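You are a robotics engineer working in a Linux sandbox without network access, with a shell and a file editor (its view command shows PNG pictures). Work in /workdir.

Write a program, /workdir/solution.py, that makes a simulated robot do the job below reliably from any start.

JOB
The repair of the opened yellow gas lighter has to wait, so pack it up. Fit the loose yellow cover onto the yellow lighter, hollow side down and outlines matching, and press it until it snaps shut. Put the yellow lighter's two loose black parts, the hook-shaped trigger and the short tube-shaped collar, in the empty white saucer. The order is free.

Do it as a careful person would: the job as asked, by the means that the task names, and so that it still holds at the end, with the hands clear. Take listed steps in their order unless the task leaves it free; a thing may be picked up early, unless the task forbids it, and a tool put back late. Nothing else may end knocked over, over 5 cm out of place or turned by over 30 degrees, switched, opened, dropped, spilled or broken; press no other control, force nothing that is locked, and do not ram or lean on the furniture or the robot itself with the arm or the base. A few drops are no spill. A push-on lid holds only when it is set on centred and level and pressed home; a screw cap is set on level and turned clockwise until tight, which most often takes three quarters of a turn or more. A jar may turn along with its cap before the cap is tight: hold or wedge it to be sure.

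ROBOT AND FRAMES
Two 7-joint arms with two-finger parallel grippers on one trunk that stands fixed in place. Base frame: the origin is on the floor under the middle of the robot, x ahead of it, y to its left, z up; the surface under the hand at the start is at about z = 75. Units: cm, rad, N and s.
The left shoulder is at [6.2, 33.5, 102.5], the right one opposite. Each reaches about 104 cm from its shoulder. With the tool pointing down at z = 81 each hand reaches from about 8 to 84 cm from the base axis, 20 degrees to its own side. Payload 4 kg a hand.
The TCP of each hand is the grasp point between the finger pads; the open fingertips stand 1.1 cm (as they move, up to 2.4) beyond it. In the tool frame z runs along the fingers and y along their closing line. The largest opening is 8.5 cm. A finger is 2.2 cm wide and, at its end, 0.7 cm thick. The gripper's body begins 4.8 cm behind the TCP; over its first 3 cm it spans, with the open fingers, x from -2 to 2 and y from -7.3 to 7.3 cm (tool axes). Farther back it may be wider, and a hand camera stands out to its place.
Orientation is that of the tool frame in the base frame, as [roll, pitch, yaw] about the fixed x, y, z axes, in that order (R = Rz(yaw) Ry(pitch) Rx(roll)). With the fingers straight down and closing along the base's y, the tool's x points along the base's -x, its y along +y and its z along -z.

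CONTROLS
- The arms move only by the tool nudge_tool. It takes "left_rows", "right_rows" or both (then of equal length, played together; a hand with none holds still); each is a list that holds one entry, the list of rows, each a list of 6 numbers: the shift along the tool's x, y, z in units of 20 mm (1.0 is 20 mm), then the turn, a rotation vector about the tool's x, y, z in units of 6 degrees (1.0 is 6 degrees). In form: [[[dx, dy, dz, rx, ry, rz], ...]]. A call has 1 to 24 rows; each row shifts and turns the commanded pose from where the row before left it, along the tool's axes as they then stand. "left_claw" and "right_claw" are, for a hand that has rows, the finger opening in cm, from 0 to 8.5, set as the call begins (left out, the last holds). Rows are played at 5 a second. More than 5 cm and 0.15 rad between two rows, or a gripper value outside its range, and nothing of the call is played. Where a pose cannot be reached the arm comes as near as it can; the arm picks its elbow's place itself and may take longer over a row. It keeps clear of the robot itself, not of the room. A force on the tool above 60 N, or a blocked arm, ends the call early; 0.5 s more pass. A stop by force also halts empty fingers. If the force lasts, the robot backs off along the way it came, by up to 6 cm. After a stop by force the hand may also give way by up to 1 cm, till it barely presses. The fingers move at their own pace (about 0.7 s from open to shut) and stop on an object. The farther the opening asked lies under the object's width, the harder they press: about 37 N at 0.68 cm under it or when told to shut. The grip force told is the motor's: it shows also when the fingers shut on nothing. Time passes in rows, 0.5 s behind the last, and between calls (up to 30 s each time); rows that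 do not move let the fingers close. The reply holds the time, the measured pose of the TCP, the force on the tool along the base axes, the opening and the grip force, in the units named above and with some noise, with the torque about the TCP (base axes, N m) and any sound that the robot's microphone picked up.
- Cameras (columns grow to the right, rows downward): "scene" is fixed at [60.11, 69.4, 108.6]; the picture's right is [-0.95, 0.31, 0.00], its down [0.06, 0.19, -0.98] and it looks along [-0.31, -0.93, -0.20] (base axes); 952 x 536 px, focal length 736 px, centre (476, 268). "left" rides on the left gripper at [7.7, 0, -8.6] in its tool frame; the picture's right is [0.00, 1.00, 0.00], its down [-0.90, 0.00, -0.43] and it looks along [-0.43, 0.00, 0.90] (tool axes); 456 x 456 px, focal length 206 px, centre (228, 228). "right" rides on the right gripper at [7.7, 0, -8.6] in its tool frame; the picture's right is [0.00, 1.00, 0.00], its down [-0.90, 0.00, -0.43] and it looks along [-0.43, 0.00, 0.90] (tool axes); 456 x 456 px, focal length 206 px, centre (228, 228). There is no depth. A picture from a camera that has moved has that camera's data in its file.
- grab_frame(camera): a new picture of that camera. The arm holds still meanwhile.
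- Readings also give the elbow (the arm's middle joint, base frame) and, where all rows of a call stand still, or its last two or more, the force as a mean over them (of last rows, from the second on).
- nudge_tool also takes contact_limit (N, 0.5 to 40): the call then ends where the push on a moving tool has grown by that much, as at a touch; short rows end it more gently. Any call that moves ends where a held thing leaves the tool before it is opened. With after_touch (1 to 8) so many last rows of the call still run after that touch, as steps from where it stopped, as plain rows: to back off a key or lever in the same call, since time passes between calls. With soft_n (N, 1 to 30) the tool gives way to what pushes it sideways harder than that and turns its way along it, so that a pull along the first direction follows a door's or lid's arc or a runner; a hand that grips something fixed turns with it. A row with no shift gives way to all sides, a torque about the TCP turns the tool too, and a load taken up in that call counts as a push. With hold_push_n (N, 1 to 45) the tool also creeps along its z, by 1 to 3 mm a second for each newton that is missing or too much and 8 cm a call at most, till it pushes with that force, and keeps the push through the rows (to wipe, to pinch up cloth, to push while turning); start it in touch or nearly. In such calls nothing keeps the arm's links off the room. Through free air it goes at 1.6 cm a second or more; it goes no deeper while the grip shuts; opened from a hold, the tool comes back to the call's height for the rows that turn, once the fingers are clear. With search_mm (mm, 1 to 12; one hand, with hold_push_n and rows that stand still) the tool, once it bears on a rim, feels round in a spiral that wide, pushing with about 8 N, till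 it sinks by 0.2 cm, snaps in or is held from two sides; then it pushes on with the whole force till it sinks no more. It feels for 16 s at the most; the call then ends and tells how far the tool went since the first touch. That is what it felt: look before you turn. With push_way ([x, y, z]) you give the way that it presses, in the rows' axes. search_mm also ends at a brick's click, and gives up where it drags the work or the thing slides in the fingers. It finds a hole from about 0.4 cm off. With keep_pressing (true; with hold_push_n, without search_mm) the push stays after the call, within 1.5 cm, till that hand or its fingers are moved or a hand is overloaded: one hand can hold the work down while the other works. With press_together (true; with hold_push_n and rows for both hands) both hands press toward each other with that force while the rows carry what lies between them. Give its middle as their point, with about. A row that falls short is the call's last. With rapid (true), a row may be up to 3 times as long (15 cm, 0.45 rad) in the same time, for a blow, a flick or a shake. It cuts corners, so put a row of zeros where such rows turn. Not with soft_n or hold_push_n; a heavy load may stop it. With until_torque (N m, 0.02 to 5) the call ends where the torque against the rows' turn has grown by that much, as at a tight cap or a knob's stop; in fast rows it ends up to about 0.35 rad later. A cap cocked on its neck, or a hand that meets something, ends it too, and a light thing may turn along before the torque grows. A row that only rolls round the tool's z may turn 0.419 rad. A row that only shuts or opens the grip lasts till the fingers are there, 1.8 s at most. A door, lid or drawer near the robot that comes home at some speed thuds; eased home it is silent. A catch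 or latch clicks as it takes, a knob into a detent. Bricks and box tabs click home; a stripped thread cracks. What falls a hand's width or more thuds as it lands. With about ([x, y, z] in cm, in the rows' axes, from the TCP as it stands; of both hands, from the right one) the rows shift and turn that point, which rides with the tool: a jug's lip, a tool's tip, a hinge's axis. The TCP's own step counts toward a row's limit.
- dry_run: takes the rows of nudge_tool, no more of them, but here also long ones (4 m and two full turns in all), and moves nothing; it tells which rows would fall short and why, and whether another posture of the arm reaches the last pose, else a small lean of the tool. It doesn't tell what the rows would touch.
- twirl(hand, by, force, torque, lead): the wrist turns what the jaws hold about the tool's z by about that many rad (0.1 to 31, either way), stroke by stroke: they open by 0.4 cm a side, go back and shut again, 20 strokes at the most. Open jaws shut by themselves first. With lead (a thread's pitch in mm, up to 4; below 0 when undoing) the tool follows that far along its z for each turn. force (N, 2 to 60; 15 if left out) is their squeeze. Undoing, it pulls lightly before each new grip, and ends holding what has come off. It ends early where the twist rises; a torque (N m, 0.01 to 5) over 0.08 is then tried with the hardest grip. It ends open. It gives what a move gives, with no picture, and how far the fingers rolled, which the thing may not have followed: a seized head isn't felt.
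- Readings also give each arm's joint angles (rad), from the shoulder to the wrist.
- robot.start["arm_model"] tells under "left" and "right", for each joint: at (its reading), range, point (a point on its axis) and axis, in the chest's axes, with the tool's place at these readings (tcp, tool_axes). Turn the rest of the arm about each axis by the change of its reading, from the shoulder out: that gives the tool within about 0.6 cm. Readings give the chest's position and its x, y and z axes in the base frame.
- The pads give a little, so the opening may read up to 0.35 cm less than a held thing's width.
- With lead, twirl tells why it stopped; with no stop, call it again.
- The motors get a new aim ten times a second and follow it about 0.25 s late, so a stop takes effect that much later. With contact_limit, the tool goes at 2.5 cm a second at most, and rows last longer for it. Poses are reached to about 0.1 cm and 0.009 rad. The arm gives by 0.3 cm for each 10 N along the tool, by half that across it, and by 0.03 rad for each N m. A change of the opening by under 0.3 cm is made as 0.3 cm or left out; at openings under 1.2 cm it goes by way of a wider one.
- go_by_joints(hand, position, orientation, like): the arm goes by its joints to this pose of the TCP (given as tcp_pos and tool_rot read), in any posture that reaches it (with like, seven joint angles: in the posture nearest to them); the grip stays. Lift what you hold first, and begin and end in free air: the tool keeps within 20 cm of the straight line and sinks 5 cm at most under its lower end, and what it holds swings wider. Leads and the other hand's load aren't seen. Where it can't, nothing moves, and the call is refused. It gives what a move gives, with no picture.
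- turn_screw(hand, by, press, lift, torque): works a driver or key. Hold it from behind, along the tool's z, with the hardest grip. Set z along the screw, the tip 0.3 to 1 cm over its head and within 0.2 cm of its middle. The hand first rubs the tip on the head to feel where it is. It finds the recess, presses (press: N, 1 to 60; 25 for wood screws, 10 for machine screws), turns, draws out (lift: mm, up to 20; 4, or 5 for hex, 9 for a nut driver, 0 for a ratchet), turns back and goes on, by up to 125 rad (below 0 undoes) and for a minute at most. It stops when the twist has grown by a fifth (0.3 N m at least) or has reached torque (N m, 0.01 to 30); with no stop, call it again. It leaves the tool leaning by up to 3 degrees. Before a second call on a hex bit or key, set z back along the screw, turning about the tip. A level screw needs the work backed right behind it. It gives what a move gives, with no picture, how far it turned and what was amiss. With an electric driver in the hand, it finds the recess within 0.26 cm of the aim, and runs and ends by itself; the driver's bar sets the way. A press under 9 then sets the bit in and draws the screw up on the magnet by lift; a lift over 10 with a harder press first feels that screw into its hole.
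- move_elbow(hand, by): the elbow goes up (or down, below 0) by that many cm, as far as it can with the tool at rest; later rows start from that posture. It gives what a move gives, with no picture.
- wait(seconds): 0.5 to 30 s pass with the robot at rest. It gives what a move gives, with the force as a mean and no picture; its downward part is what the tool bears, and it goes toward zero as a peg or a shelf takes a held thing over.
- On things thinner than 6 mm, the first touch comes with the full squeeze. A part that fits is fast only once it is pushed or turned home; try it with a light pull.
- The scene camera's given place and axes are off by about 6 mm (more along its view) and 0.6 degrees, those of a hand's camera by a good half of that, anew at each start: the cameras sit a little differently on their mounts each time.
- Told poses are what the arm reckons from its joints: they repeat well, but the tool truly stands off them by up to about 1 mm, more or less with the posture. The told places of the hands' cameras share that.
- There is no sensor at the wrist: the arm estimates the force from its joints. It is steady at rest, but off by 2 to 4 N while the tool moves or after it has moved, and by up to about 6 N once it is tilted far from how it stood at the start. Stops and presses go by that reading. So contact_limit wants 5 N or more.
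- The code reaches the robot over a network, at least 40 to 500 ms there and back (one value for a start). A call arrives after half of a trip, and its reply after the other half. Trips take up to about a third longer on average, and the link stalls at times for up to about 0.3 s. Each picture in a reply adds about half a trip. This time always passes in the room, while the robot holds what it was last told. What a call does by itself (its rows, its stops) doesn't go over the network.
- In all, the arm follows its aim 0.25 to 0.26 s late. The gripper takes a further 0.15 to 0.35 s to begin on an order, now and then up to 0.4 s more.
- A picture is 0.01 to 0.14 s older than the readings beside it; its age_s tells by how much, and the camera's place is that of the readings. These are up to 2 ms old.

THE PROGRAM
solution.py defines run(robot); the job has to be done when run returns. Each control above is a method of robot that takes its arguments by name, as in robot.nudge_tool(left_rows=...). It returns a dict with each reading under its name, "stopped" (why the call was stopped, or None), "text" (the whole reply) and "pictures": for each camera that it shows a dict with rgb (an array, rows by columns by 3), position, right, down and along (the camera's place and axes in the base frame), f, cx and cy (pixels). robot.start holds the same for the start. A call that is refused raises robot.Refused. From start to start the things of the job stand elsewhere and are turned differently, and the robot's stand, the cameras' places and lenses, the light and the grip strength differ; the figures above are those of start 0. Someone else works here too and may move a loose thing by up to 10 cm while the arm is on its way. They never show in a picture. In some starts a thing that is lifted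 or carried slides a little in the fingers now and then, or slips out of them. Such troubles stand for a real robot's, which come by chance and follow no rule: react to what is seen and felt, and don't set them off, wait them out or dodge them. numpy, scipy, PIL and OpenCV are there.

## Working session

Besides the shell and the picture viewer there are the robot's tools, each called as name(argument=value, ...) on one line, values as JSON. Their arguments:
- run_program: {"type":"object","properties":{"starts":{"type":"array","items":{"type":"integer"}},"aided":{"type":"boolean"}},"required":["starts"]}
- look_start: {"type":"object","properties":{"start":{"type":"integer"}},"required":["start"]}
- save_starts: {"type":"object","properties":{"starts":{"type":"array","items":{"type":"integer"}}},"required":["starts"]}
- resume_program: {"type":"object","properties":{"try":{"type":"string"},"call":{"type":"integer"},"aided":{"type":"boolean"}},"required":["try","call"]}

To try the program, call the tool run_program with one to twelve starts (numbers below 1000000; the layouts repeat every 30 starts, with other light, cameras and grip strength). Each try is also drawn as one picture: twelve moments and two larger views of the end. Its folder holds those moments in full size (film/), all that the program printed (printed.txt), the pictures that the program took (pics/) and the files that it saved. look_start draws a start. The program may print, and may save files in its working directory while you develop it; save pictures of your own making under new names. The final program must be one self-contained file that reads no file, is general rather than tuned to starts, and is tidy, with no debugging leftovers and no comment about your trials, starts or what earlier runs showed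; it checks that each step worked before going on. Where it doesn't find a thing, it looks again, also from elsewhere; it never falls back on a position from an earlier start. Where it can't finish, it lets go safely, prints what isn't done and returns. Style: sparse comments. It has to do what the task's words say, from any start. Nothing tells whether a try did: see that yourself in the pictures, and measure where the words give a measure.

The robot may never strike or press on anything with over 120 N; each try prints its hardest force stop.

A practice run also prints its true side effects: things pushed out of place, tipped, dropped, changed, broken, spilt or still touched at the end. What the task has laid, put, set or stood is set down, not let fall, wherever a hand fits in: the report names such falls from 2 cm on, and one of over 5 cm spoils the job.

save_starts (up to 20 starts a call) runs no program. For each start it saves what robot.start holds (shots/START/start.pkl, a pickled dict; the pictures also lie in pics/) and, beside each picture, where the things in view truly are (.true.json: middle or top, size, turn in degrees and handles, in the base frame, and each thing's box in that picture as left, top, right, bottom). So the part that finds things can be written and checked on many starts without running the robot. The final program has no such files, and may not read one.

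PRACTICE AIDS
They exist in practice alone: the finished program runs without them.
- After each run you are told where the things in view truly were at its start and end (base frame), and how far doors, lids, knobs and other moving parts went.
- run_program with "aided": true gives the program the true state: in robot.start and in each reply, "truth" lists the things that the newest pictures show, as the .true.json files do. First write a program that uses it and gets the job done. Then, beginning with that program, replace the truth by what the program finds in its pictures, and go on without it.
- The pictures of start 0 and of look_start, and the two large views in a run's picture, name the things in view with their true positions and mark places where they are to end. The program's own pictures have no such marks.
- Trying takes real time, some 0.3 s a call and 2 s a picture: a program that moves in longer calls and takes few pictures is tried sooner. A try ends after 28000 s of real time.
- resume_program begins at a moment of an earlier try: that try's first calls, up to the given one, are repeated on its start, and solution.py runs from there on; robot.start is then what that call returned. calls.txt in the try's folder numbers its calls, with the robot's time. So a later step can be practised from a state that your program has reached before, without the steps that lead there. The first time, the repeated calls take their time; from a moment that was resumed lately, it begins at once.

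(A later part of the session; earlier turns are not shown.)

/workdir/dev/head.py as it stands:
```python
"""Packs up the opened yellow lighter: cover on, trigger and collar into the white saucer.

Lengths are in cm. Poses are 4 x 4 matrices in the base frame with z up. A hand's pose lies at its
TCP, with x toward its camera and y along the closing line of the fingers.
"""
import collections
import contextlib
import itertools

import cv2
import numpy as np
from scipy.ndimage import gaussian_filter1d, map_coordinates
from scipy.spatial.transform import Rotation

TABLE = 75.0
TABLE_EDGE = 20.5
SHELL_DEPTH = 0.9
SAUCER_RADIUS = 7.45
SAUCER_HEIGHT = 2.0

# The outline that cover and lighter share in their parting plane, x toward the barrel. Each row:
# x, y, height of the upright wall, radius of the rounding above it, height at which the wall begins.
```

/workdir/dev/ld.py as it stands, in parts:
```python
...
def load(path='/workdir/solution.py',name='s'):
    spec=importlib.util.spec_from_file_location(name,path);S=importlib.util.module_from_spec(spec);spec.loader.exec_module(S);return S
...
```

run_program(starts=[2,4,5], aided=true)

```text
start 2: the program ran to its end; ended at 676 s after 422 calls; force stops 0; side effects: none; picture: runs/069_start2/film.png
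truly, at the start (base frame, cm): gas lighter middle [38.1, 5.5, 75.7], turned 0.0 degrees; lighter trigger middle [24.5, -11.2, 75.4], turned -25.0 degrees; parts saucer middle [39.4, -30.6, 76.0], turned -164.0 degrees; lighter collar middle [69.0, -6.6, 75.9], turned -174.0 degrees; lighter cover middle [37.5, 18.7, 75.5], turned -90.0 degrees; tape roll middle [62.2, 29.5, 76.3], turned -70.0 degrees; lace mat middle [65.0, 5.0, 75.0], its own corners [[52.6, 22.3, 75.0], [52.6, -12.4, 75.0], [77.4, -12.4, 75.0], [77.4, 22.3, 75.0]], 100% lying open; nozzle insulator middle [58.7, -0.5, 75.4], turned -62.0 degrees; ignition wire middle [35.5, 5.8, 76.1]; gas hose middle [34.8, 5.5, 75.6]; yellow lighter igniter button middle [32.7, 6.1, 75.9], slid to -0.0 (shut 0.0, open 0.4); yellow lighter gas lever middle [31.6, 5.1, 76.1], slid to -0.0 (shut 0.0, open 0.4); yellow lighter flame lever middle [30.7, 3.8, 75.9], turned to 0.0 degrees (shut -14.0, open 14.0); small screwdriver middle [62.5, -5.7, 75.8], turned 51.0 degrees; case screw middle [71.6, 0.4, 75.2], turned -117.0 degrees; spare slide catch middle [76.0, 7.4, 75.3], turned 16.0 degrees
truly, at the end (base frame, cm): gas lighter middle [38.1, 5.5, 75.7], turned 0.0 degrees; lighter trigger middle [36.8, -41.9, 75.4], turned -97.0 degrees; parts saucer middle [39.4, -30.6, 76.0], turned -164.0 degrees; lighter collar middle [69.0, -6.6, 75.9], turned -174.0 degrees; candle snuffer middle [53.6, -56.7, 76.6], turned -78.0 degrees; pliers middle [54.8, 51.2, 75.8], turned -22.0 degrees; tweezers middle [55.5, 42.6, 75.4], turned -8.0 degrees; tweezer arm middle [55.0, 43.1, 75.4], turned to -0.0 degrees (shut 0.0, open 4.0); butane can middle [75.0, -48.0, 82.8], turned 110.0 degrees; can cap middle [75.0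, -48.0, 91.1], turned 110.0 degrees; lighter cover middle [37.5, 18.7, 75.5], turned -90.0 degrees; small screwdriver middle [62.5, -5.7, 75.8], turned 51.0 degrees; tape roll middle [62.2, 29.5, 76.3], turned -70.0 degrees
truly, parts that move: yellow lighter igniter button slides from 0 (shut) to 4 (open) mm: -0 at the start, -0 to -0 on the way, -0 at the end; yellow lighter gas lever slides from 0 (shut) to 4 (open) mm: -0 at the start, -0 to -0 on the way, -0 at the end; yellow lighter flame lever turns from -14 (shut) to 14 (open) degrees: 0 at the start, 0 to 0 on the way, 0 at the end; tweezer arm turns from 0 (shut) to 4 (open) degrees: -0 at the start, -0 to -0 on the way, -0 at the end
r24.8 PICKr4.6 <39.68 -30.42 77.00 y0.0 l0.0,0.0>
r9.7 push(0.3) r14.0 PICKr4.6 <39.68 -30.42 77.00 y0.0 l0.0,0.0>
r11.1 PICKr3.1 <39.68 -30.42 77.00 y0.0 l0.0,0.0>
r12.3 missr4.6 r15.3 PICKl4.6 <39.68 -30.42 77.00 y0.0 l0.0,0.0>
notfound tipped r13.1 PICKr4.6 <39.68 -30.42 77.00 y0.0 l0.0,0.0>
r9.6 push(21.3) notfound tipped r15.3 PICKr4.6 <39.68 -30.42 77.00 y0.0 l0.0,0.0>
r10.8 PICKr3.1 <39.68 -30.42 77.00 y0.0 l0.0,0.0>
r8.6 push(28.9) r11.4 PICKr3.1 <39.83 -30.42 77.00 y0.0 l0.0,0.0>

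start 4: the program ran to its end; ended at 374 s after 208 calls; force stops 0; side effects: none; picture: runs/069_start4/film.png
truly, at the start (base frame, cm): gas lighter middle [38.1, 0.5, 75.7], turned 0.0 degrees; lighter trigger middle [28.1, -27.2, 75.4], turned 154.0 degrees; parts saucer middle [31.4, -46.0, 76.0], turned 32.0 degrees; lighter collar middle [69.0, -11.6, 75.9], turned -174.0 degrees; ignition wire middle [35.5, 0.8, 76.1]; gas hose middle [34.8, 0.5, 75.6]; yellow lighter gas lever middle [31.6, 0.1, 76.1], slid to -0.0 (shut 0.0, open 0.4); yellow lighter flame lever middle [30.7, -1.2, 75.9], turned to 0.0 degrees (shut -14.0, open 14.0); lighter cover middle [37.5, 13.7, 75.5], turned -90.0 degrees; nozzle insulator middle [58.7, -5.5, 75.4], turned -62.0 degrees; small screwdriver middle [62.5, -10.7, 75.8], turned 51.0 degrees; can cap middle [75.0, -53.0, 91.1], turned 110.0 degrees; lace mat middle [65.0, 0.0, 75.0], its own corners [[52.6, 17.3, 75.0], [52.6, -17.4, 75.0], [77.4, -17.4, 75.0], [77.4, 17.3, 75.0]], 100% lying open; spare screw middle [61.5, 16.4, 75.2], turned -133.0 degrees; candle snuffer middle [53.6, -61.7, 76.6], turned -78.0 degrees
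truly, at the end (base frame, cm): gas lighter middle [38.1, 0.5, 75.7], turned 0.0 degrees; lighter trigger middle [29.8, -57.0, 75.4], turned -116.0 degrees; parts saucer middle [31.3, -46.0, 76.0], turned 30.0 degrees; lighter collar middle [69.0, -11.6, 75.9], turned -174.0 degrees; candle snuffer middle [53.6, -61.7, 76.6], turned -78.0 degrees; sponge middle [63.0, -66.0, 76.6]; pliers middle [54.8, 46.2, 75.8], turned -22.0 degrees; tweezers middle [55.5, 37.6, 75.4], turned -8.0 degrees; tweezer arm middle [55.0, 38.1, 75.4], turned to -0.0 degrees (shut 0.0, open 4.0); lighter cover middle [37.5, 13.7, 75.5], turned -90.0 degrees; butane can middle [75.0, -53.0, 82.8], turned 110.0 degrees; can cap middle [75.0, -53.0, 91.1], turned 110.0 degrees
truly, parts that move: yellow lighter gas lever slides from 0 (shut) to 4 (open) mm: -0 at the start, -0 to -0 on the way, -0 at the end; yellow lighter flame lever turns from -14 (shut) to 14 (open) degrees: 0 at the start, 0 to 0 on the way, 0 at the end; tweezer arm turns from 0 (shut) to 4 (open) degrees: -0 at the start, -0 to -0 on the way, -0 at the end; yellow lighter igniter button slides from 0 (shut) to 4 (open) mm: -0 at the start, -0 to -0 on the way, -0 at the end
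r18.8 PICKr4.6 <31.45 -45.68 77.00 y0.0 l0.0,0.0>
r11.8 PICKr4.6 <31.45 -45.68 77.00 y0.0 l0.0,0.0>
r10.6 push(8.6) r13.9 PICKr4.6 <31.45 -45.68 77.00 y0.0 l0.0,0.0>
r8.7 missr3.1 r11.4 PICKr4.6 <31.45 -45.68 77.00 y0.0 l0.0,0.0>
r8.1 push(14.2) r11.7 PICKr4.6 <31.45 -45.68 77.00 y0.0 l0.0,0.0>
r8.5 push(43.0) r12.1 PICKr4.6 <31.30 -45.68 77.00 y0.0 l0.0,0.0>
r9.2 PICKr3.1 <31.30 -45.68 77.00 y0.0 l0.0,0.0>
r8.5 push(25.2) r11.3 PICKr3.1 <31.45 -45.68 77.00 y0.0 l0.0,0.0>

start 5: the program ran to its end; ended at 309 s after 191 calls; force stops 0; side effects: none; picture: runs/069_start5/film.png
truly, at the start (base frame, cm): gas lighter middle [43.1, 5.5, 75.7], turned 0.0 degrees; lighter trigger middle [39.4, -7.7, 75.4], turned 110.0 degrees; parts saucer middle [40.0, -40.4, 76.0], turned 164.0 degrees; lighter collar middle [74.0, -6.6, 75.9], turned -174.0 degrees; lighter cover middle [42.5, 18.7, 75.5], turned -90.0 degrees; ignition wire middle [40.5, 5.8, 76.1]; gas hose middle [39.8, 5.5, 75.6]; yellow lighter igniter button middle [37.7, 6.1, 75.9], slid to -0.0 (shut 0.0, open 0.4); yellow lighter gas lever middle [36.6, 5.1, 76.1], slid to -0.0 (shut 0.0, open 0.4); yellow lighter flame lever middle [35.7, 3.8, 75.9], turned to 0.0 degrees (shut -14.0, open 14.0); tape roll middle [67.2, 29.5, 76.3], turned -70.0 degrees; lace mat middle [70.0, 5.0, 75.0], its own corners [[57.6, 22.3, 75.0], [57.6, -12.4, 75.0], [82.4, -12.4, 75.0], [82.4, 22.3, 75.0]], 100% lying open; small screwdriver middle [67.5, -5.7, 75.8], turned 51.0 degrees; tweezers middle [60.5, 42.6, 75.4], turned -8.0 degrees; tweezer arm middle [60.0, 43.1, 75.4], turned to -0.0 degrees (shut 0.0, open 4.0); spare slide catch middle [81.0, 7.4, 75.3], turned 16.0 degrees
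truly, at the end (base frame, cm): gas lighter middle [43.1, 5.5, 75.7], turned 0.0 degrees; lighter trigger middle [27.8, -53.3, 75.4], turned -44.0 degrees; parts saucer middle [40.2, -49.8, 76.0], turned 163.0 degrees; lighter collar middle [74.0, -6.6, 75.9], turned -174.0 degrees; candle snuffer middle [58.6, -56.7, 76.6], turned -78.0 degrees; pliers middle [59.8, 51.2, 75.8], turned -22.0 degrees; tweezers middle [60.5, 42.6, 75.4], turned -8.0 degrees; tweezer arm middle [60.0, 43.1, 75.4], turned to -0.0 degrees (shut 0.0, open 4.0); lighter cover middle [42.5, 18.7, 75.5], turned -90.0 degrees; sponge middle [68.0, -61.0, 76.6]
truly, parts that move: yellow lighter igniter button slides from 0 (shut) to 4 (open) mm: -0 at the start, -0 to -0 on the way, -0 at the end; yellow lighter gas lever slides from 0 (shut) to 4 (open) mm: -0 at the start, -0 to -0 on the way, -0 at the end; yellow lighter flame lever turns from -14 (shut) to 14 (open) degrees: 0 at the start, 0 to 0 on the way, 0 at the end; tweezer arm turns from 0 (shut) to 4 (open) degrees: -0 at the start, -0 to -0 on the way, -0 at the end
r32.7 PICKr4.6 <40.04 -40.83 77.00 y0.0 l0.0,0.0>
r11.0 PICKr4.6 <40.04 -50.13 77.00 y0.0 l0.0,0.0>
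r10.5 push(3.2) r14.0 PICKr3.1 <40.04 -50.13 77.00 y0.0 l0.0,0.0>
r8.9 push(15.6) r12.3 PICKr4.6 <40.04 -50.13 77.00 y0.0 l0.0,0.0>
r10.3 PICKr4.6 <40.04 -50.13 77.00 y0.0 l0.0,0.0>
r12.1 PICKr4.6 <40.04 -50.13 77.00 y0.0 l0.0,0.0>
r10.1 PICKr4.6 <40.19 -50.28 77.00 y0.0 l0.0,0.0>
r8.9 push(23.0) r12.9 PICKr4.6 <40.04 -50.13 77.00 y0.0 l0.0,0.0>
```

```bash
cd /workdir && cp dev/final_v5.py solution.py; sed 's/ J\[.*E\[[^]]*\]//; s/lig\[.*//' runs/069_start2/trace.txt | grep -nE '^(see_dark|tip_over|push_clear|find)' | cut -c1-200 | sed -n 5,22p; python3 - <<'E'
import cv2,glob,json,numpy as np,re
ps=[p for p in sorted(glob.glob('/workdir/runs/069_start2/pics/*.png')) if '000_' not in p]
ims=[]
for p in ps:
    j=json.load(open(p[:-3]+'json'))
    n=int(p.split('/')[-1][:3])
    if j['position'][2]<104.5 and n>150 and j['position'][0]<62:
        im=cv2.resize(cv2.imread(p)[60:330,93:363],(160,160),interpolation=cv2.INTER_AREA); cv2.putText(im,str(n),(3,14),0,0.5,(0,0,255),1); ims.append(im)
ims=ims[:50]
while len(ims)%10: ims.append(0*ims[0])
cv2.imwrite('/workdir/dev/v.png',np.vstack([np.hstack(ims[i:i+10]) for i in range(0,len(ims),10)]))
E
```

```text
101:find ( trigger)  -> ((1.28 0 right <51.62 -29.27 77.40 y12.0 l0.0,0.0> 3.10 <51.62 -29.27 75.50 y12.0 l0.0,0.0>) <50.76 -30.02 75.40 y-78.0 l0.0,0.0> #) 
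122:find ( trigger)  -> ((1.51 0 right <27.54 -26.95 77.37 y-78.0 l-33.6,-7.1> 4.60 <27.67 -27.56 75.50 y102.0 l0.0,0.0>) <27.67 -27.56 75.40 y102.0 l0.0,0.0> #) 
144:find ( trigger)  -> ((1.84 0 left <24.41 -31.40 77.40 y-78.0 l-8.4,-1.8> 4.60 <24.44 -31.55 75.50 y102.0 l0.0,0.0>) <24.44 -31.55 75.40 y102.0 l0.0,0.0> #) 
291:find ( trigger)  -> None 
294:see_dark_spots (#61 <37.56 -38.99 75.00 y-132.3 l0.0,0.0> 15)  -> (<40.20 -41.41 75.00 y-178.2 l0.0,0.0>) 
297:see_dark_spots (#62 <40.20 -41.41 75.00 y-178.2 l0.0,0.0> 2)  -> (<40.13 -41.30 75.00 y177.2 l0.0,0.0>) 
303:tip_over ( trigger)  -> True 
314:find ( trigger)  -> ((0.20 0 right <39.66 -43.49 77.40 y60.0 l0.0,0.0> 4.60 <39.66 -43.49 75.50 y-120.0 l0.0,0.0>) <39.66 -43.49 75.40 y-120.0 l0.0,0.0> #) 
365:find ( trigger)  -> ((22.98 21.32 right <43.27 -38.06 77.40 y-42.0 l0.0,0.0> 3.10 <43.27 -38.06 75.50 y138.0 l0.0,0.0>) <43.64 -39.14 75.40 y-132.0 l0.0,0.0> #) 
371:push_clear ( <43.64 -39.14 75.40 y-132.0 l0.0,0.0> # right)  -> None 
511:find ( trigger)  -> None 
514:see_dark_spots (#117 <40.11 -42.67 75.00 y-45.0 l0.0,0.0> 15)  -> (<43.17 -43.93 75.00 y-179.9 l0.0,0.0>) 
517:see_dark_spots (#118 <43.17 -43.93 75.00 y-179.9 l0.0,0.0> 2)  -> (<43.24 -43.98 75.00 y178.3 l0.0,0.0>) 
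523:tip_over ( trigger)  -> True 
534:find ( trigger)  -> ((0.05 0 right <43.11 -45.37 77.40 y0.0 l0.0,0.0> 4.60 <43.11 -45.37 75.50 y0.0 l0.0,0.0>) <43.11 -45.37 75.40 y0.0 l0.0,0.0> #) 
552:find ( trigger)  -> ((1.37 0 right <50.98 -29.49 77.40 y-24.0 l0.0,0.0> 3.10 <50.98 -29.49 75.50 y-24.0 l0.0,0.0>) <50.29 -28.58 75.40 y66.0 l0.0,0.0> #) 
570:find ( trigger)  -> ((31.05 28.94 right <43.51 -37.18 77.40 y-78.0 l0.0,0.0> 3.10 <43.51 -37.18 75.50 y102.0 l0.0,0.0>) <43.18 -38.27 75.40 y-168.0 l0.0,0.0> #) 
576:push_clear ( <43.18 -38.27 75.40 y-168.0 l0.0,0.0> # right)  -> None 
```

View /workdir/dev/v.png

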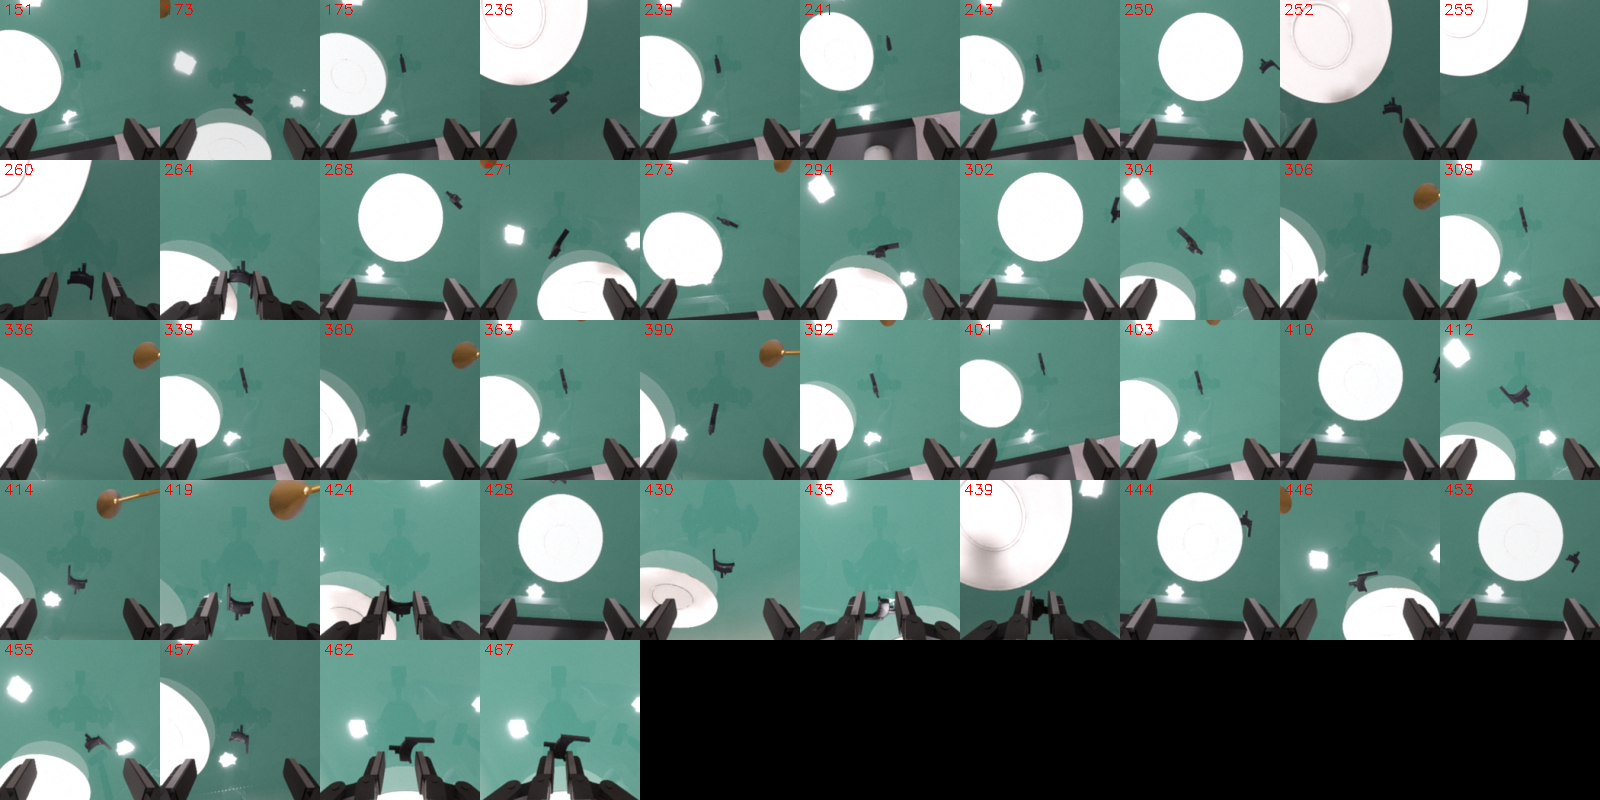

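```bash
cd /workdir; ls; ls dev; wc -l dev/head.py dev/vision.py dev/motion.py solution.py; cmp solution.py dev/final_v5.py && echo same_as_v5; cat dev/build.sh
```

```text
dev
pics
runs
shots
solution.py
start0
a1.py
ba.pkl
ba.py
ba0.py
ba2.pkl
ba2.py
build.sh
cand.py
core.py
ends.py
final_v1.py
final_v2.py
final_v3.py
final_v4.py
final_v5.py
fitshow.py
head.py
hook.py
ld.py
lib0.py
lib1.py
m_left0.png
m_left1.png
m_right0.png
m_right1.png
m_scene0.png
m_scene1.png
mont.py
motion.py
motion_v1.py
motion_v2.py
motion_v3.py
motion_v4.py
motion_v5.py
outline0.pkl
peek.py
peek_l.py
peek_r.py
r1.py
r10.py
r11.py
r12.py
r2.pkl
r2.py
r3.pkl
r3.py
r4.pkl
r4.py
r5.py
r6.py
r7.py
r8.py
r9.pkl
r9.py
rect.py
reg.pkl
show.py
st.py
strip.py
sum.py
t1.py
t10.py
t11.py
t12.py
t13.py
t14.py
t15.py
t16.py
t17.py
t2.py
t20.py
t3.py
t4.py
t5.py
t6.py
t7.py
t8.py
t9.py
tables.txt
tr.sh
truth.py
v.png
v032.png
v033.png
v035.png
v036.png
v_a.png
v_b.png
vis.py
vision.py
vision_v1.py
vision_v2.py
vision_v5.py
x1.py
x11.py
x12.py
x13.py
x13a.py
x2.py
x3.py
x4.py
x5.py
x6.py
x7.py
x8.py
x9.py
   22 dev/head.py
  354 dev/vision.py
  725 dev/motion.py
 1049 solution.py
 2150 total
same_as_v5
cd /workdir
cat dev/head.py dev/tables.txt dev/vision.py > dev/vis.py
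cat dev/vis.py dev/motion.py > dev/core.py
if [ "$1" = final ]; then cp dev/core.py solution.py; else cat dev/core.py dev/hook.py $1 > solution.py; fi
python3 -c "import ast;ast.parse(open('/workdir/solution.py').read())"
```

```bash
cd /workdir; cat dev/head.py; cat dev/motion.py | sed -n 1,420p
```

```text
"""Packs up the opened yellow lighter: cover on, trigger and collar into the white saucer.

Lengths are in cm. Poses are 4 x 4 matrices in the base frame with z up. A hand's pose lies at its
TCP, with x toward its camera and y along the closing line of the fingers.
"""
import collections
import contextlib
import itertools

import cv2
import numpy as np
from scipy.ndimage import gaussian_filter1d, map_coordinates
from scipy.spatial.transform import Rotation

TABLE = 75.0
TABLE_EDGE = 20.5
SHELL_DEPTH = 0.9
SAUCER_RADIUS = 7.45
SAUCER_HEIGHT = 2.0

# The outline that cover and lighter share in their parting plane, x toward the barrel. Each row:
# x, y, height of the upright wall, radius of the rounding above it, height at which the wall begins.


TOOL_AXES = np.diag([1.0, -1.0, -1.0])
WRIST_LENGTH = 31.0
REST_JOINTS = [-0.5, 0.0, 0.0, 1.9, 0.0, 1.2, 0.5]
SAFE_HEIGHT = 27.0
HOVER = TABLE + 7.5
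CARRY = TABLE + 5.3
ON_LIGHTER = TABLE + SHELL_DEPTH + 0.15
COVER_GRIP = pose(x=0.4, z=2.25)
FLIPS = [pose(), pose(yaw=np.pi)]
COVER_WIDTH, COVER_OPENING = 4.2, 5.6
GRIP_LEAN = 0.26
# The two bars beside the cover's finger hole: where they lie and how wide they are.
COVER_BARS = [(pose(2.3, -1.33, yaw=0.08), 1.15), (pose(2.3, 2.07), 0.35)]
LIGHTER_WITH_BARREL = np.float32([(19.5 if x > 7 else x, y) for x, y in SHELL[:, :2]])
# Per grip: where it lies on the part, the part's width there, how much less it is liked, and how far
# the hand may lean sideways and toward the grip's x before the pads stand too high for the part.
PART_GRIPS = {
    'trigger': [(pose(), 2.9, 0.0, 0.05, 0.6), (pose(-0.55, 1.0, yaw=np.pi / 2), 1.4, 1.2, 0.05, 0.2)],
    'collar': [(pose(), 1.6, 0.0, 0.2, 0.6), (pose(yaw=np.pi / 2), 3.2, 1.5, 0.2, 0.6)],
}
Grip = collections.namedtuple('Grip', 'cost hazard arm hand opening spot')


def tip_reach(opening):
    """How far the fingertips stand beyond the TCP."""
    return np.interp(opening, [1.2, 3, 4, 5, 6, 7, 8.5], [2.42, 2.35, 2.25, 2.1, 1.9, 1.62, 1.07])


def fingertips(hand, *openings):
    """Points along the edges of both fingertips at these openings."""
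    return placed(hand, np.array([(x, side * (opening / 2 + y), -tip_reach(opening)) for opening in openings
                                  for x in (-1.1, 0, 1.1) for y in (0, 0.7) for side in (1, -1)]))


class Arm:
    def __init__(self, body, side):
        self.body, self.side = body, side
        self.sign = 1 if side == 'left' else -1
        self.shoulder = np.array([6.2, 33.5 * self.sign, 102.5])
        self.rest = pose(32, 48 * self.sign, 103)
        self.aim = self.measured()
        self.mount = np.linalg.inv(self.aim) @ View(body.readings['pictures'][side], self.opening).frame
        self.camera_shift = self.camera_rise = 0.0

    def read(self, name):
        return self.body.readings[f'{self.side}_{name}']

    @property
    def opening(self):
        return self.read('opening')

    @property
    def winding(self):
        """Near the shoulder the first and third joints can turn against each other, which costs reach."""
        return abs(self.read('joint angles')[2])

    def measured(self):
        frame = pose(*self.read('tcp_pos'))
        frame[:3, :3] = Rotation.from_euler('xyz', self.read('tool_rot')).as_matrix() @ TOOL_AXES
        return frame

    def bearing(self, frame):
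        dx, dy = frame[:2, 3] - self.shoulder[:2]
        return np.arctan2(dy, dx)

    def twist(self, frame):
        return wrap(angles(frame)[0] - self.bearing(frame))

    def strain(self, frame):
        """A cost that is small well inside the arm's reach and large near its limits."""
        stretch = np.linalg.norm(frame[:3, 3] + WRIST_LENGTH * frame[:3, 2] - self.shoulder)
        twist = abs(self.twist(frame))
        return (0.3 * max(stretch - 66, 30 - stretch, 0) ** 2 + 20 * max(twist - 2.0, 0) ** 2 + 0.15 * twist)

    def eased(self, frame):
        """The hand pose leaned about its TCP as far as the reach asks for."""
        leans = itertools.product((0, 0.15, -0.15, 0.3, -0.3), (0, 0.15, 0.3, -0.15, -0.3, -0.45))
        return min((frame @ pose(lean=lean) for lean in leans), key=lambda f: self.strain(f) + 3 * tilt(f))

    def pointing_at(self, frame, z):
        """A pose of the shut hand with its tips at a height over a frame and their backs toward its y."""
        hand = min((self.eased(levelled(frame, z + tip_reach(0)) @ flip) for flip in FLIPS), key=self.strain)
        return pose(*(tip_reach(0) * hand[:2, 2]), z - fingertips(hand, 0)[:, 2].min()) @ hand

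    def rows(self, goal, step):
        (yaw, lean), (goal_yaw, goal_lean) = angles(self.aim), angles(goal)
        shift = goal[:3, 3] - self.aim[:3, 3]
        swing = wrap(goal_yaw - yaw)
        if abs(swing) > 0.05 or np.linalg.norm(shift) > 15:
            # Turn the way round that keeps the last joint off its stop.
            joint = -self.sign * self.read('joint angles')[6]
            twist = joint + wrap(self.twist(self.aim) - joint)
            swing = self.twist(goal) - twist + self.bearing(goal) - self.bearing(self.aim)
        rotation = np.hypot(swing, np.linalg.norm(goal_lean - lean))
        count = int(max(1, np.ceil(np.linalg.norm(shift) / step), np.ceil(rotation / 0.13)))
        path = [pose(*(self.aim[:3, 3] + t * shift), yaw + t * swing, lean + t * (goal_lean - lean))
                for t in np.linspace(0, 1, count + 1)]
        rows = []
        for before, after in zip(path, path[1:]):
            change = np.linalg.inv(before) @ after
            spin = Rotation.from_matrix(change[:3, :3]).as_rotvec()
            rows.append(np.r_[TOOL_AXES @ change[:3, 3] / 2, TOOL_AXES @ spin / np.radians(6)].tolist())
        return rows

    def play(self, rows, claw=None, **options):
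        if claw is not None:
            options[f'{self.side}_claw'] = float(claw)
        for i in range(0, len(rows), 24):
            self.body.nudge(**{f'{self.side}_rows': [rows[i:i + 24]]}, **options)
            if self.body.readings['stopped']:
                self.aim = self.measured()
                return False
        return True

    def go(self, goal, claw=None, step=4.0, **options):
        """Moves in a straight line and tells whether the hand got there."""
        if not self.play(self.rows(goal, step), claw, **options):
            return False
        arrived = np.linalg.norm(self.measured()[:3, 3] - goal[:3, 3]) < 0.5
        self.aim = goal if arrived else self.measured()
        return arrived

    def travel(self, goal, claw=None):
        """Takes the empty hand somewhere, with the other arm out of the way."""
        for other in self.body.arms:
            if other is not self and distance(other.aim, other.rest) > 1:
                other.park()
        if self.winding > 1.25:
            self.park()
        if self.aim[2, 3] < HOVER - 0.5:
            self.go(at_height(self.aim, HOVER))
        self.go(goal, claw)

    def park(self):
        self.go(at_height(self.aim, max(self.aim[2, 3], 92)))
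        self.go(self.rest)
        if self.winding > 0.85:
            with contextlib.suppress(self.body.robot.Refused):
                self.body.readings = self.body.robot.go_by_joints(
                    hand=self.side, position=self.rest[:3, 3].tolist(), orientation=[np.pi, 0, 0], like=REST_JOINTS)
            self.aim = self.measured()

    def feel(self, goal, force=5.0, step=0.12):
        """Creeps toward a pose and tells whether something was met on the way."""
        return not self.go(goal, step=step, contact_limit=force) and bool(self.body.readings['stopped'])

    def sweep(self, hand, start, end):
        """Draws the shut fingers gently from one level offset of a pose to another."""
        first, last = (pose(*offset) @ hand for offset in (start, end))
        self.travel(at_height(first, HOVER), claw=0)
        if self.go(raised(first, 2.2)) and not self.feel(first, step=0.2):
            self.feel(last, force=8, step=0.4)
        self.go(at_height(self.aim, HOVER))

    def set_claw(self, opening):
        self.play([[0.0] * 6] * 5, opening)

    def holds(self):
        return self.opening > 0.6 and self.read('finger_force') > 5

    def release(self):
        self.set_claw(min(self.opening + 1.2, 8.5))
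        self.go(at_height(self.aim, HOVER))

    def put_down(self):
        self.feel(at_height(self.aim, TABLE + 1), step=0.2)
        self.release()

    def let_go(self):
        if self.holds():
            self.put_down()
        else:
            self.release()

    def look(self):
        """A new view, which also tells more finely than the readings where the hand stands."""
        picture = self.body.robot.grab_frame(camera=self.side)['pictures'][self.side]
        view = View(picture, self.opening)
        self.aim = view.frame @ np.linalg.inv(self.mount)
        view.position += self.aim[:3, :3] @ (0, self.camera_shift, self.camera_rise)
        return view

    def look_down_on(self, frame, height):
        """Looks with the empty hand from a height, with the place in the open part of the picture."""
        above = pose(*frame[:2, 3], TABLE + height, self.bearing(frame))
        self.travel(self.eased(above @ pose(x=-4)), claw=8.5)
        return self.look()


class Body:
    def __init__(self, robot):
        self.robot, self.readings = robot, robot.start
        self.snapped = False
        self.arms = [Arm(self, 'left'), Arm(self, 'right')]

    def nudge(self, **arguments):
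        self.readings = self.robot.nudge_tool(**arguments)
        self.snapped |= 'snap' in str(self.readings.get('heard'))

    def nearest_arm(self, frame):
        return min(self.arms, key=lambda arm: abs(np.linalg.norm(frame[:2, 3] - arm.shoulder[:2]) - 40))


class Survey:
    """Pairs of views from high above the table, taken when needed and from new places each round."""

    STATIONS = [(0, pose(38, 18, 103)), (1, pose(38, -20, 103)), (1, pose(54, -4, 103, lean=(0, -0.3)))]
    CHANGES = [pose(), pose(-3, 9, 2, 0.6), pose(-3, -9, 2, -0.6)]

    def __init__(self, body):
        self.body = body
        self.changes = itertools.cycle(self.CHANGES)
        self.pairs = []

    def forget(self):
        self.pairs = []

    def take(self):
        change = next(self.changes)
        for index, station in self.STATIONS:
            arm = self.body.arms[index]
            pair = []
            for offset in (-4, 4):
                arm.travel(pose(*change[:3, 3]) @ station @ pose(y=offset, yaw=angles(change)[0]), claw=8.5)
                pair.append(arm.look())
            self.pairs.append(pair)

    def sightings(self, detect):
        """Poses on which both views of a pair agree, as they do only for things on the table."""
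        for _ in self.CHANGES:
            if not self.pairs:
                self.take()
            agreed = []
            for first, second in self.pairs:
                centre = first.position[:2] + 15 * first.axes[:2, 2]
                others = detect(second, centre, 32)
                agreed += [(score + other_score, frame) for score, frame in detect(first, centre, 32)
                           for other_score, other in others if distance(frame, other) < 0.8]
            told = []
            for _, frame in sorted(agreed, key=lambda item: -item[0]):
                if all(distance(frame, earlier) > 3 for earlier in told):
                    told.append(frame)
                    yield frame
            self.forget()


class CoverJob:
    def __init__(self, body, survey):
        self.body, self.survey = body, survey
        self.cover = self.lighter = self.home = None
        self.arm = self.flip = None
        self.pressed = False
        self.misses = 0

    @property
    def grip(self):
        return COVER_GRIP @ self.flip

    @property
    def steep(self):
        """The cover leans from the table up onto the lighter, which leaves both its edges free."""
        return tilt(self.cover) > 0.27

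    def run(self):
        """Tells whether the cover has snapped onto the lighter."""
        for _ in range(40):
            if self.lighter is None:
                self.lighter = self.find('lighter')
            if self.cover is None:
                self.cover = self.find('cover')
            if self.cover is None or self.lighter is None:
                return False
            # Cover and lighter can be compared finely only when seen with the same turn of the hand.
            if self.arm is None or mismatch(self.cover, self.lighter) > 4:
                self.choose_grip()
            if self.sight_cover():
                self.next_step()
            if self.body.snapped:
                return self.check()
            self.survey.forget()
        return False

    def next_step(self):
        blocked = not self.steep and self.clearance(self.cover @ self.grip, COVER_WIDTH, COVER_OPENING) < -0.3
        pinch = self.free_pinch() if blocked or self.misses % 3 == 2 else None
        if self.cover[2, 3] == ON_LIGHTER and mismatch(self.cover, self.lighter) < 0.6 and not self.pressed:
            self.press_with_fingertips()
        elif pinch is not None:
            self.pull_clear(*pinch)
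        elif self.pick():
            self.fit()

    def find(self, name):
        for guess in self.survey.sightings(lambda view, *area: see_shells(view, name, *area)):
            seen = self.look_closer(self.body.nearest_arm(guess), name, guess)
            if seen is not None:
                return seen
        return None

    def look_closer(self, arm, name, guess):
        lean = 0.1 if name == 'cover' else 0.005
        return best(see_shells(arm.look_down_on(guess, 16), name, guess[:2, 3], 16, spread=(0.8, lean, lean)))

    def choose_grip(self):
        def effort(option):
            arm, flip = option
            change = arm is not self.arm or flip is not self.flip
            return change + sum(arm.strain(frame @ COVER_GRIP @ flip) for frame in (self.cover, self.lighter))

        self.arm, self.flip = min(itertools.product(self.body.arms, FLIPS), key=effort)

    def over_lighter(self, points):
        local = placed(np.linalg.inv(self.lighter), points)[:, :2].tolist()
        return np.array([cv2.pointPolygonTest(LIGHTER_WITH_BARREL, point, True) > -0.3 for point in local])

    def clearance(self, hand, *openings):
        """How far the fingertips would stay above the table and the lighter."""
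        tips = fingertips(hand, *openings)
        return (tips[:, 2] - np.where(self.over_lighter(tips), ON_LIGHTER, TABLE)).min()

    def sight_cover(self):
        """Follows the cover until it is seen from right above its grip."""
        for _ in range(4):
            self.arm.travel(levelled(self.cover @ self.grip, HOVER), claw=8.5)
            seen = see_cover(self.arm.look(), self.cover[:2, 3], self.lighter)
            if seen is not None and mismatch(seen, self.cover) < 1.5:
                self.take_sighting(seen)
                return True
            self.cover = self.look_closer(self.arm, 'cover', self.cover) if seen is None else seen
            if self.cover is None:
                break
        return False

    def take_sighting(self, cover):
        """A level cover away from the lighter lies on the table, which tells the camera's true height."""
        apart = not self.over_lighter(placed(cover, SHELL[:, :3])).any()
        rise = self.arm.camera_rise + TABLE - cover[2, 3]
        if apart and tilt(cover) < 0.05 and abs(rise) < 1.2:
            self.arm.camera_rise = rise
        if tilt(cover) < 0.06 and abs(rise - self.arm.camera_rise) < 0.35:
            cover = levelled(cover, TABLE)
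        elif tilt(cover) < 0.11 and mismatch(cover, self.lighter) < 0.8:
            cover = levelled(cover, ON_LIGHTER)
        self.cover = cover
        if self.home is None:
            self.home = levelled(cover, TABLE)

    def grip_pose(self):
        if not self.steep:
            return self.cover @ self.grip
        # Leaning as far as the cover does, the lower finger would meet the table above the cover's edge.
        yaw, lean = angles(self.cover)
        hand = pose(*self.cover[:3, 3], yaw, GRIP_LEAN * lean / tilt(self.cover)) @ self.grip
        return raised(hand, TABLE - fingertips(hand, COVER_WIDTH)[:, 2].min())

    def pick(self):
        arm, goal = self.arm, self.grip_pose()
        depth = 1.2 if self.cover[2, 3] == TABLE or self.steep else 0.1
        # The tips come down as the fingers close, so the hand backs off by as much from a touch.
        travel = tip_reach(COVER_WIDTH) - tip_reach(COVER_OPENING) - 0.7 * tilt(goal)
        if arm.go(raised(goal, 1.6), claw=COVER_OPENING) and arm.feel(raised(goal, -depth)):
            arm.go(at_height(goal, arm.aim[2, 3] + travel))
        if arm.aim[2, 3] < goal[2, 3] + 0.35:
            arm.set_claw(COVER_WIDTH - 0.9)
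            if arm.holds() and abs(arm.opening - COVER_WIDTH) < 0.5:
                self.pressed, self.misses = False, 0
                return True
        self.misses += 1
        arm.go(arm.aim, claw=COVER_OPENING)
        arm.release()
        return False

    def free_pinch(self):
        """Hand pose, grip and width for a bar of the cover that can be taken without the lighter."""
        options = []
        for bar, width in COVER_BARS:
            pinch = pose(z=tip_reach(width)) @ self.flip
            hand = levelled(self.cover @ bar @ pose(z=SHELL_DEPTH / 2), (self.cover @ bar)[2, 3]) @ pinch
            if self.clearance(hand, width, width + 1.1) > (-0.01 if self.cover[2, 3] == TABLE else 0.1):
                options.append((hand, bar @ pinch, width))
        return max(options, key=lambda option: abs((np.linalg.inv(self.lighter) @ option[0])[1, 3]), default=None)

    def pull_clear(self, hand, grip, width):
        """Where the fingers can't get round the cover, takes it back to its place by one of its bars."""
        arm = self.arm
        arm.go(raised(hand, 2.0), claw=width + 1.1)
        if arm.feel(raised(hand, -0.15)):
            arm.go(at_height(hand, arm.aim[2, 3] + 0.08))
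        arm.set_claw(0)
        lifted = arm.opening > width - 0.5 and arm.go(at_height(arm.aim, CARRY), step=1)
        if lifted and arm.go(at_height(self.home @ grip, CARRY), step=3):
            arm.put_down()
        else:
            arm.release()
        self.cover = levelled(arm.aim @ np.linalg.inv(grip), TABLE)
        self.misses += 1

    def fit(self):
        arm, touched = self.arm, self.cover[2, 3] != TABLE
        for _ in range(4):
            arm.go(at_height(arm.aim, CARRY), claw=0, step=1)
            last_seen = self.lighter
            held = self.sight_both() if arm.holds() else None
            if self.lighter is None and touched:
                # The lighter has stuck to the cover, so both go back to its place.
                self.lighter = last_seen
                self.set_down(last_seen)
                return
            # A cover that was taken leaning sits askew in the fingers and needs a new grip.
            if held is None or self.steep:
                break
            if self.lower_cover(held):
                arm.feel(raised(arm.aim, -1.5), force=22, step=0.1)
                arm.release()
                self.cover = self.lighter
                return
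            touched = True
        self.set_down(self.home)
```

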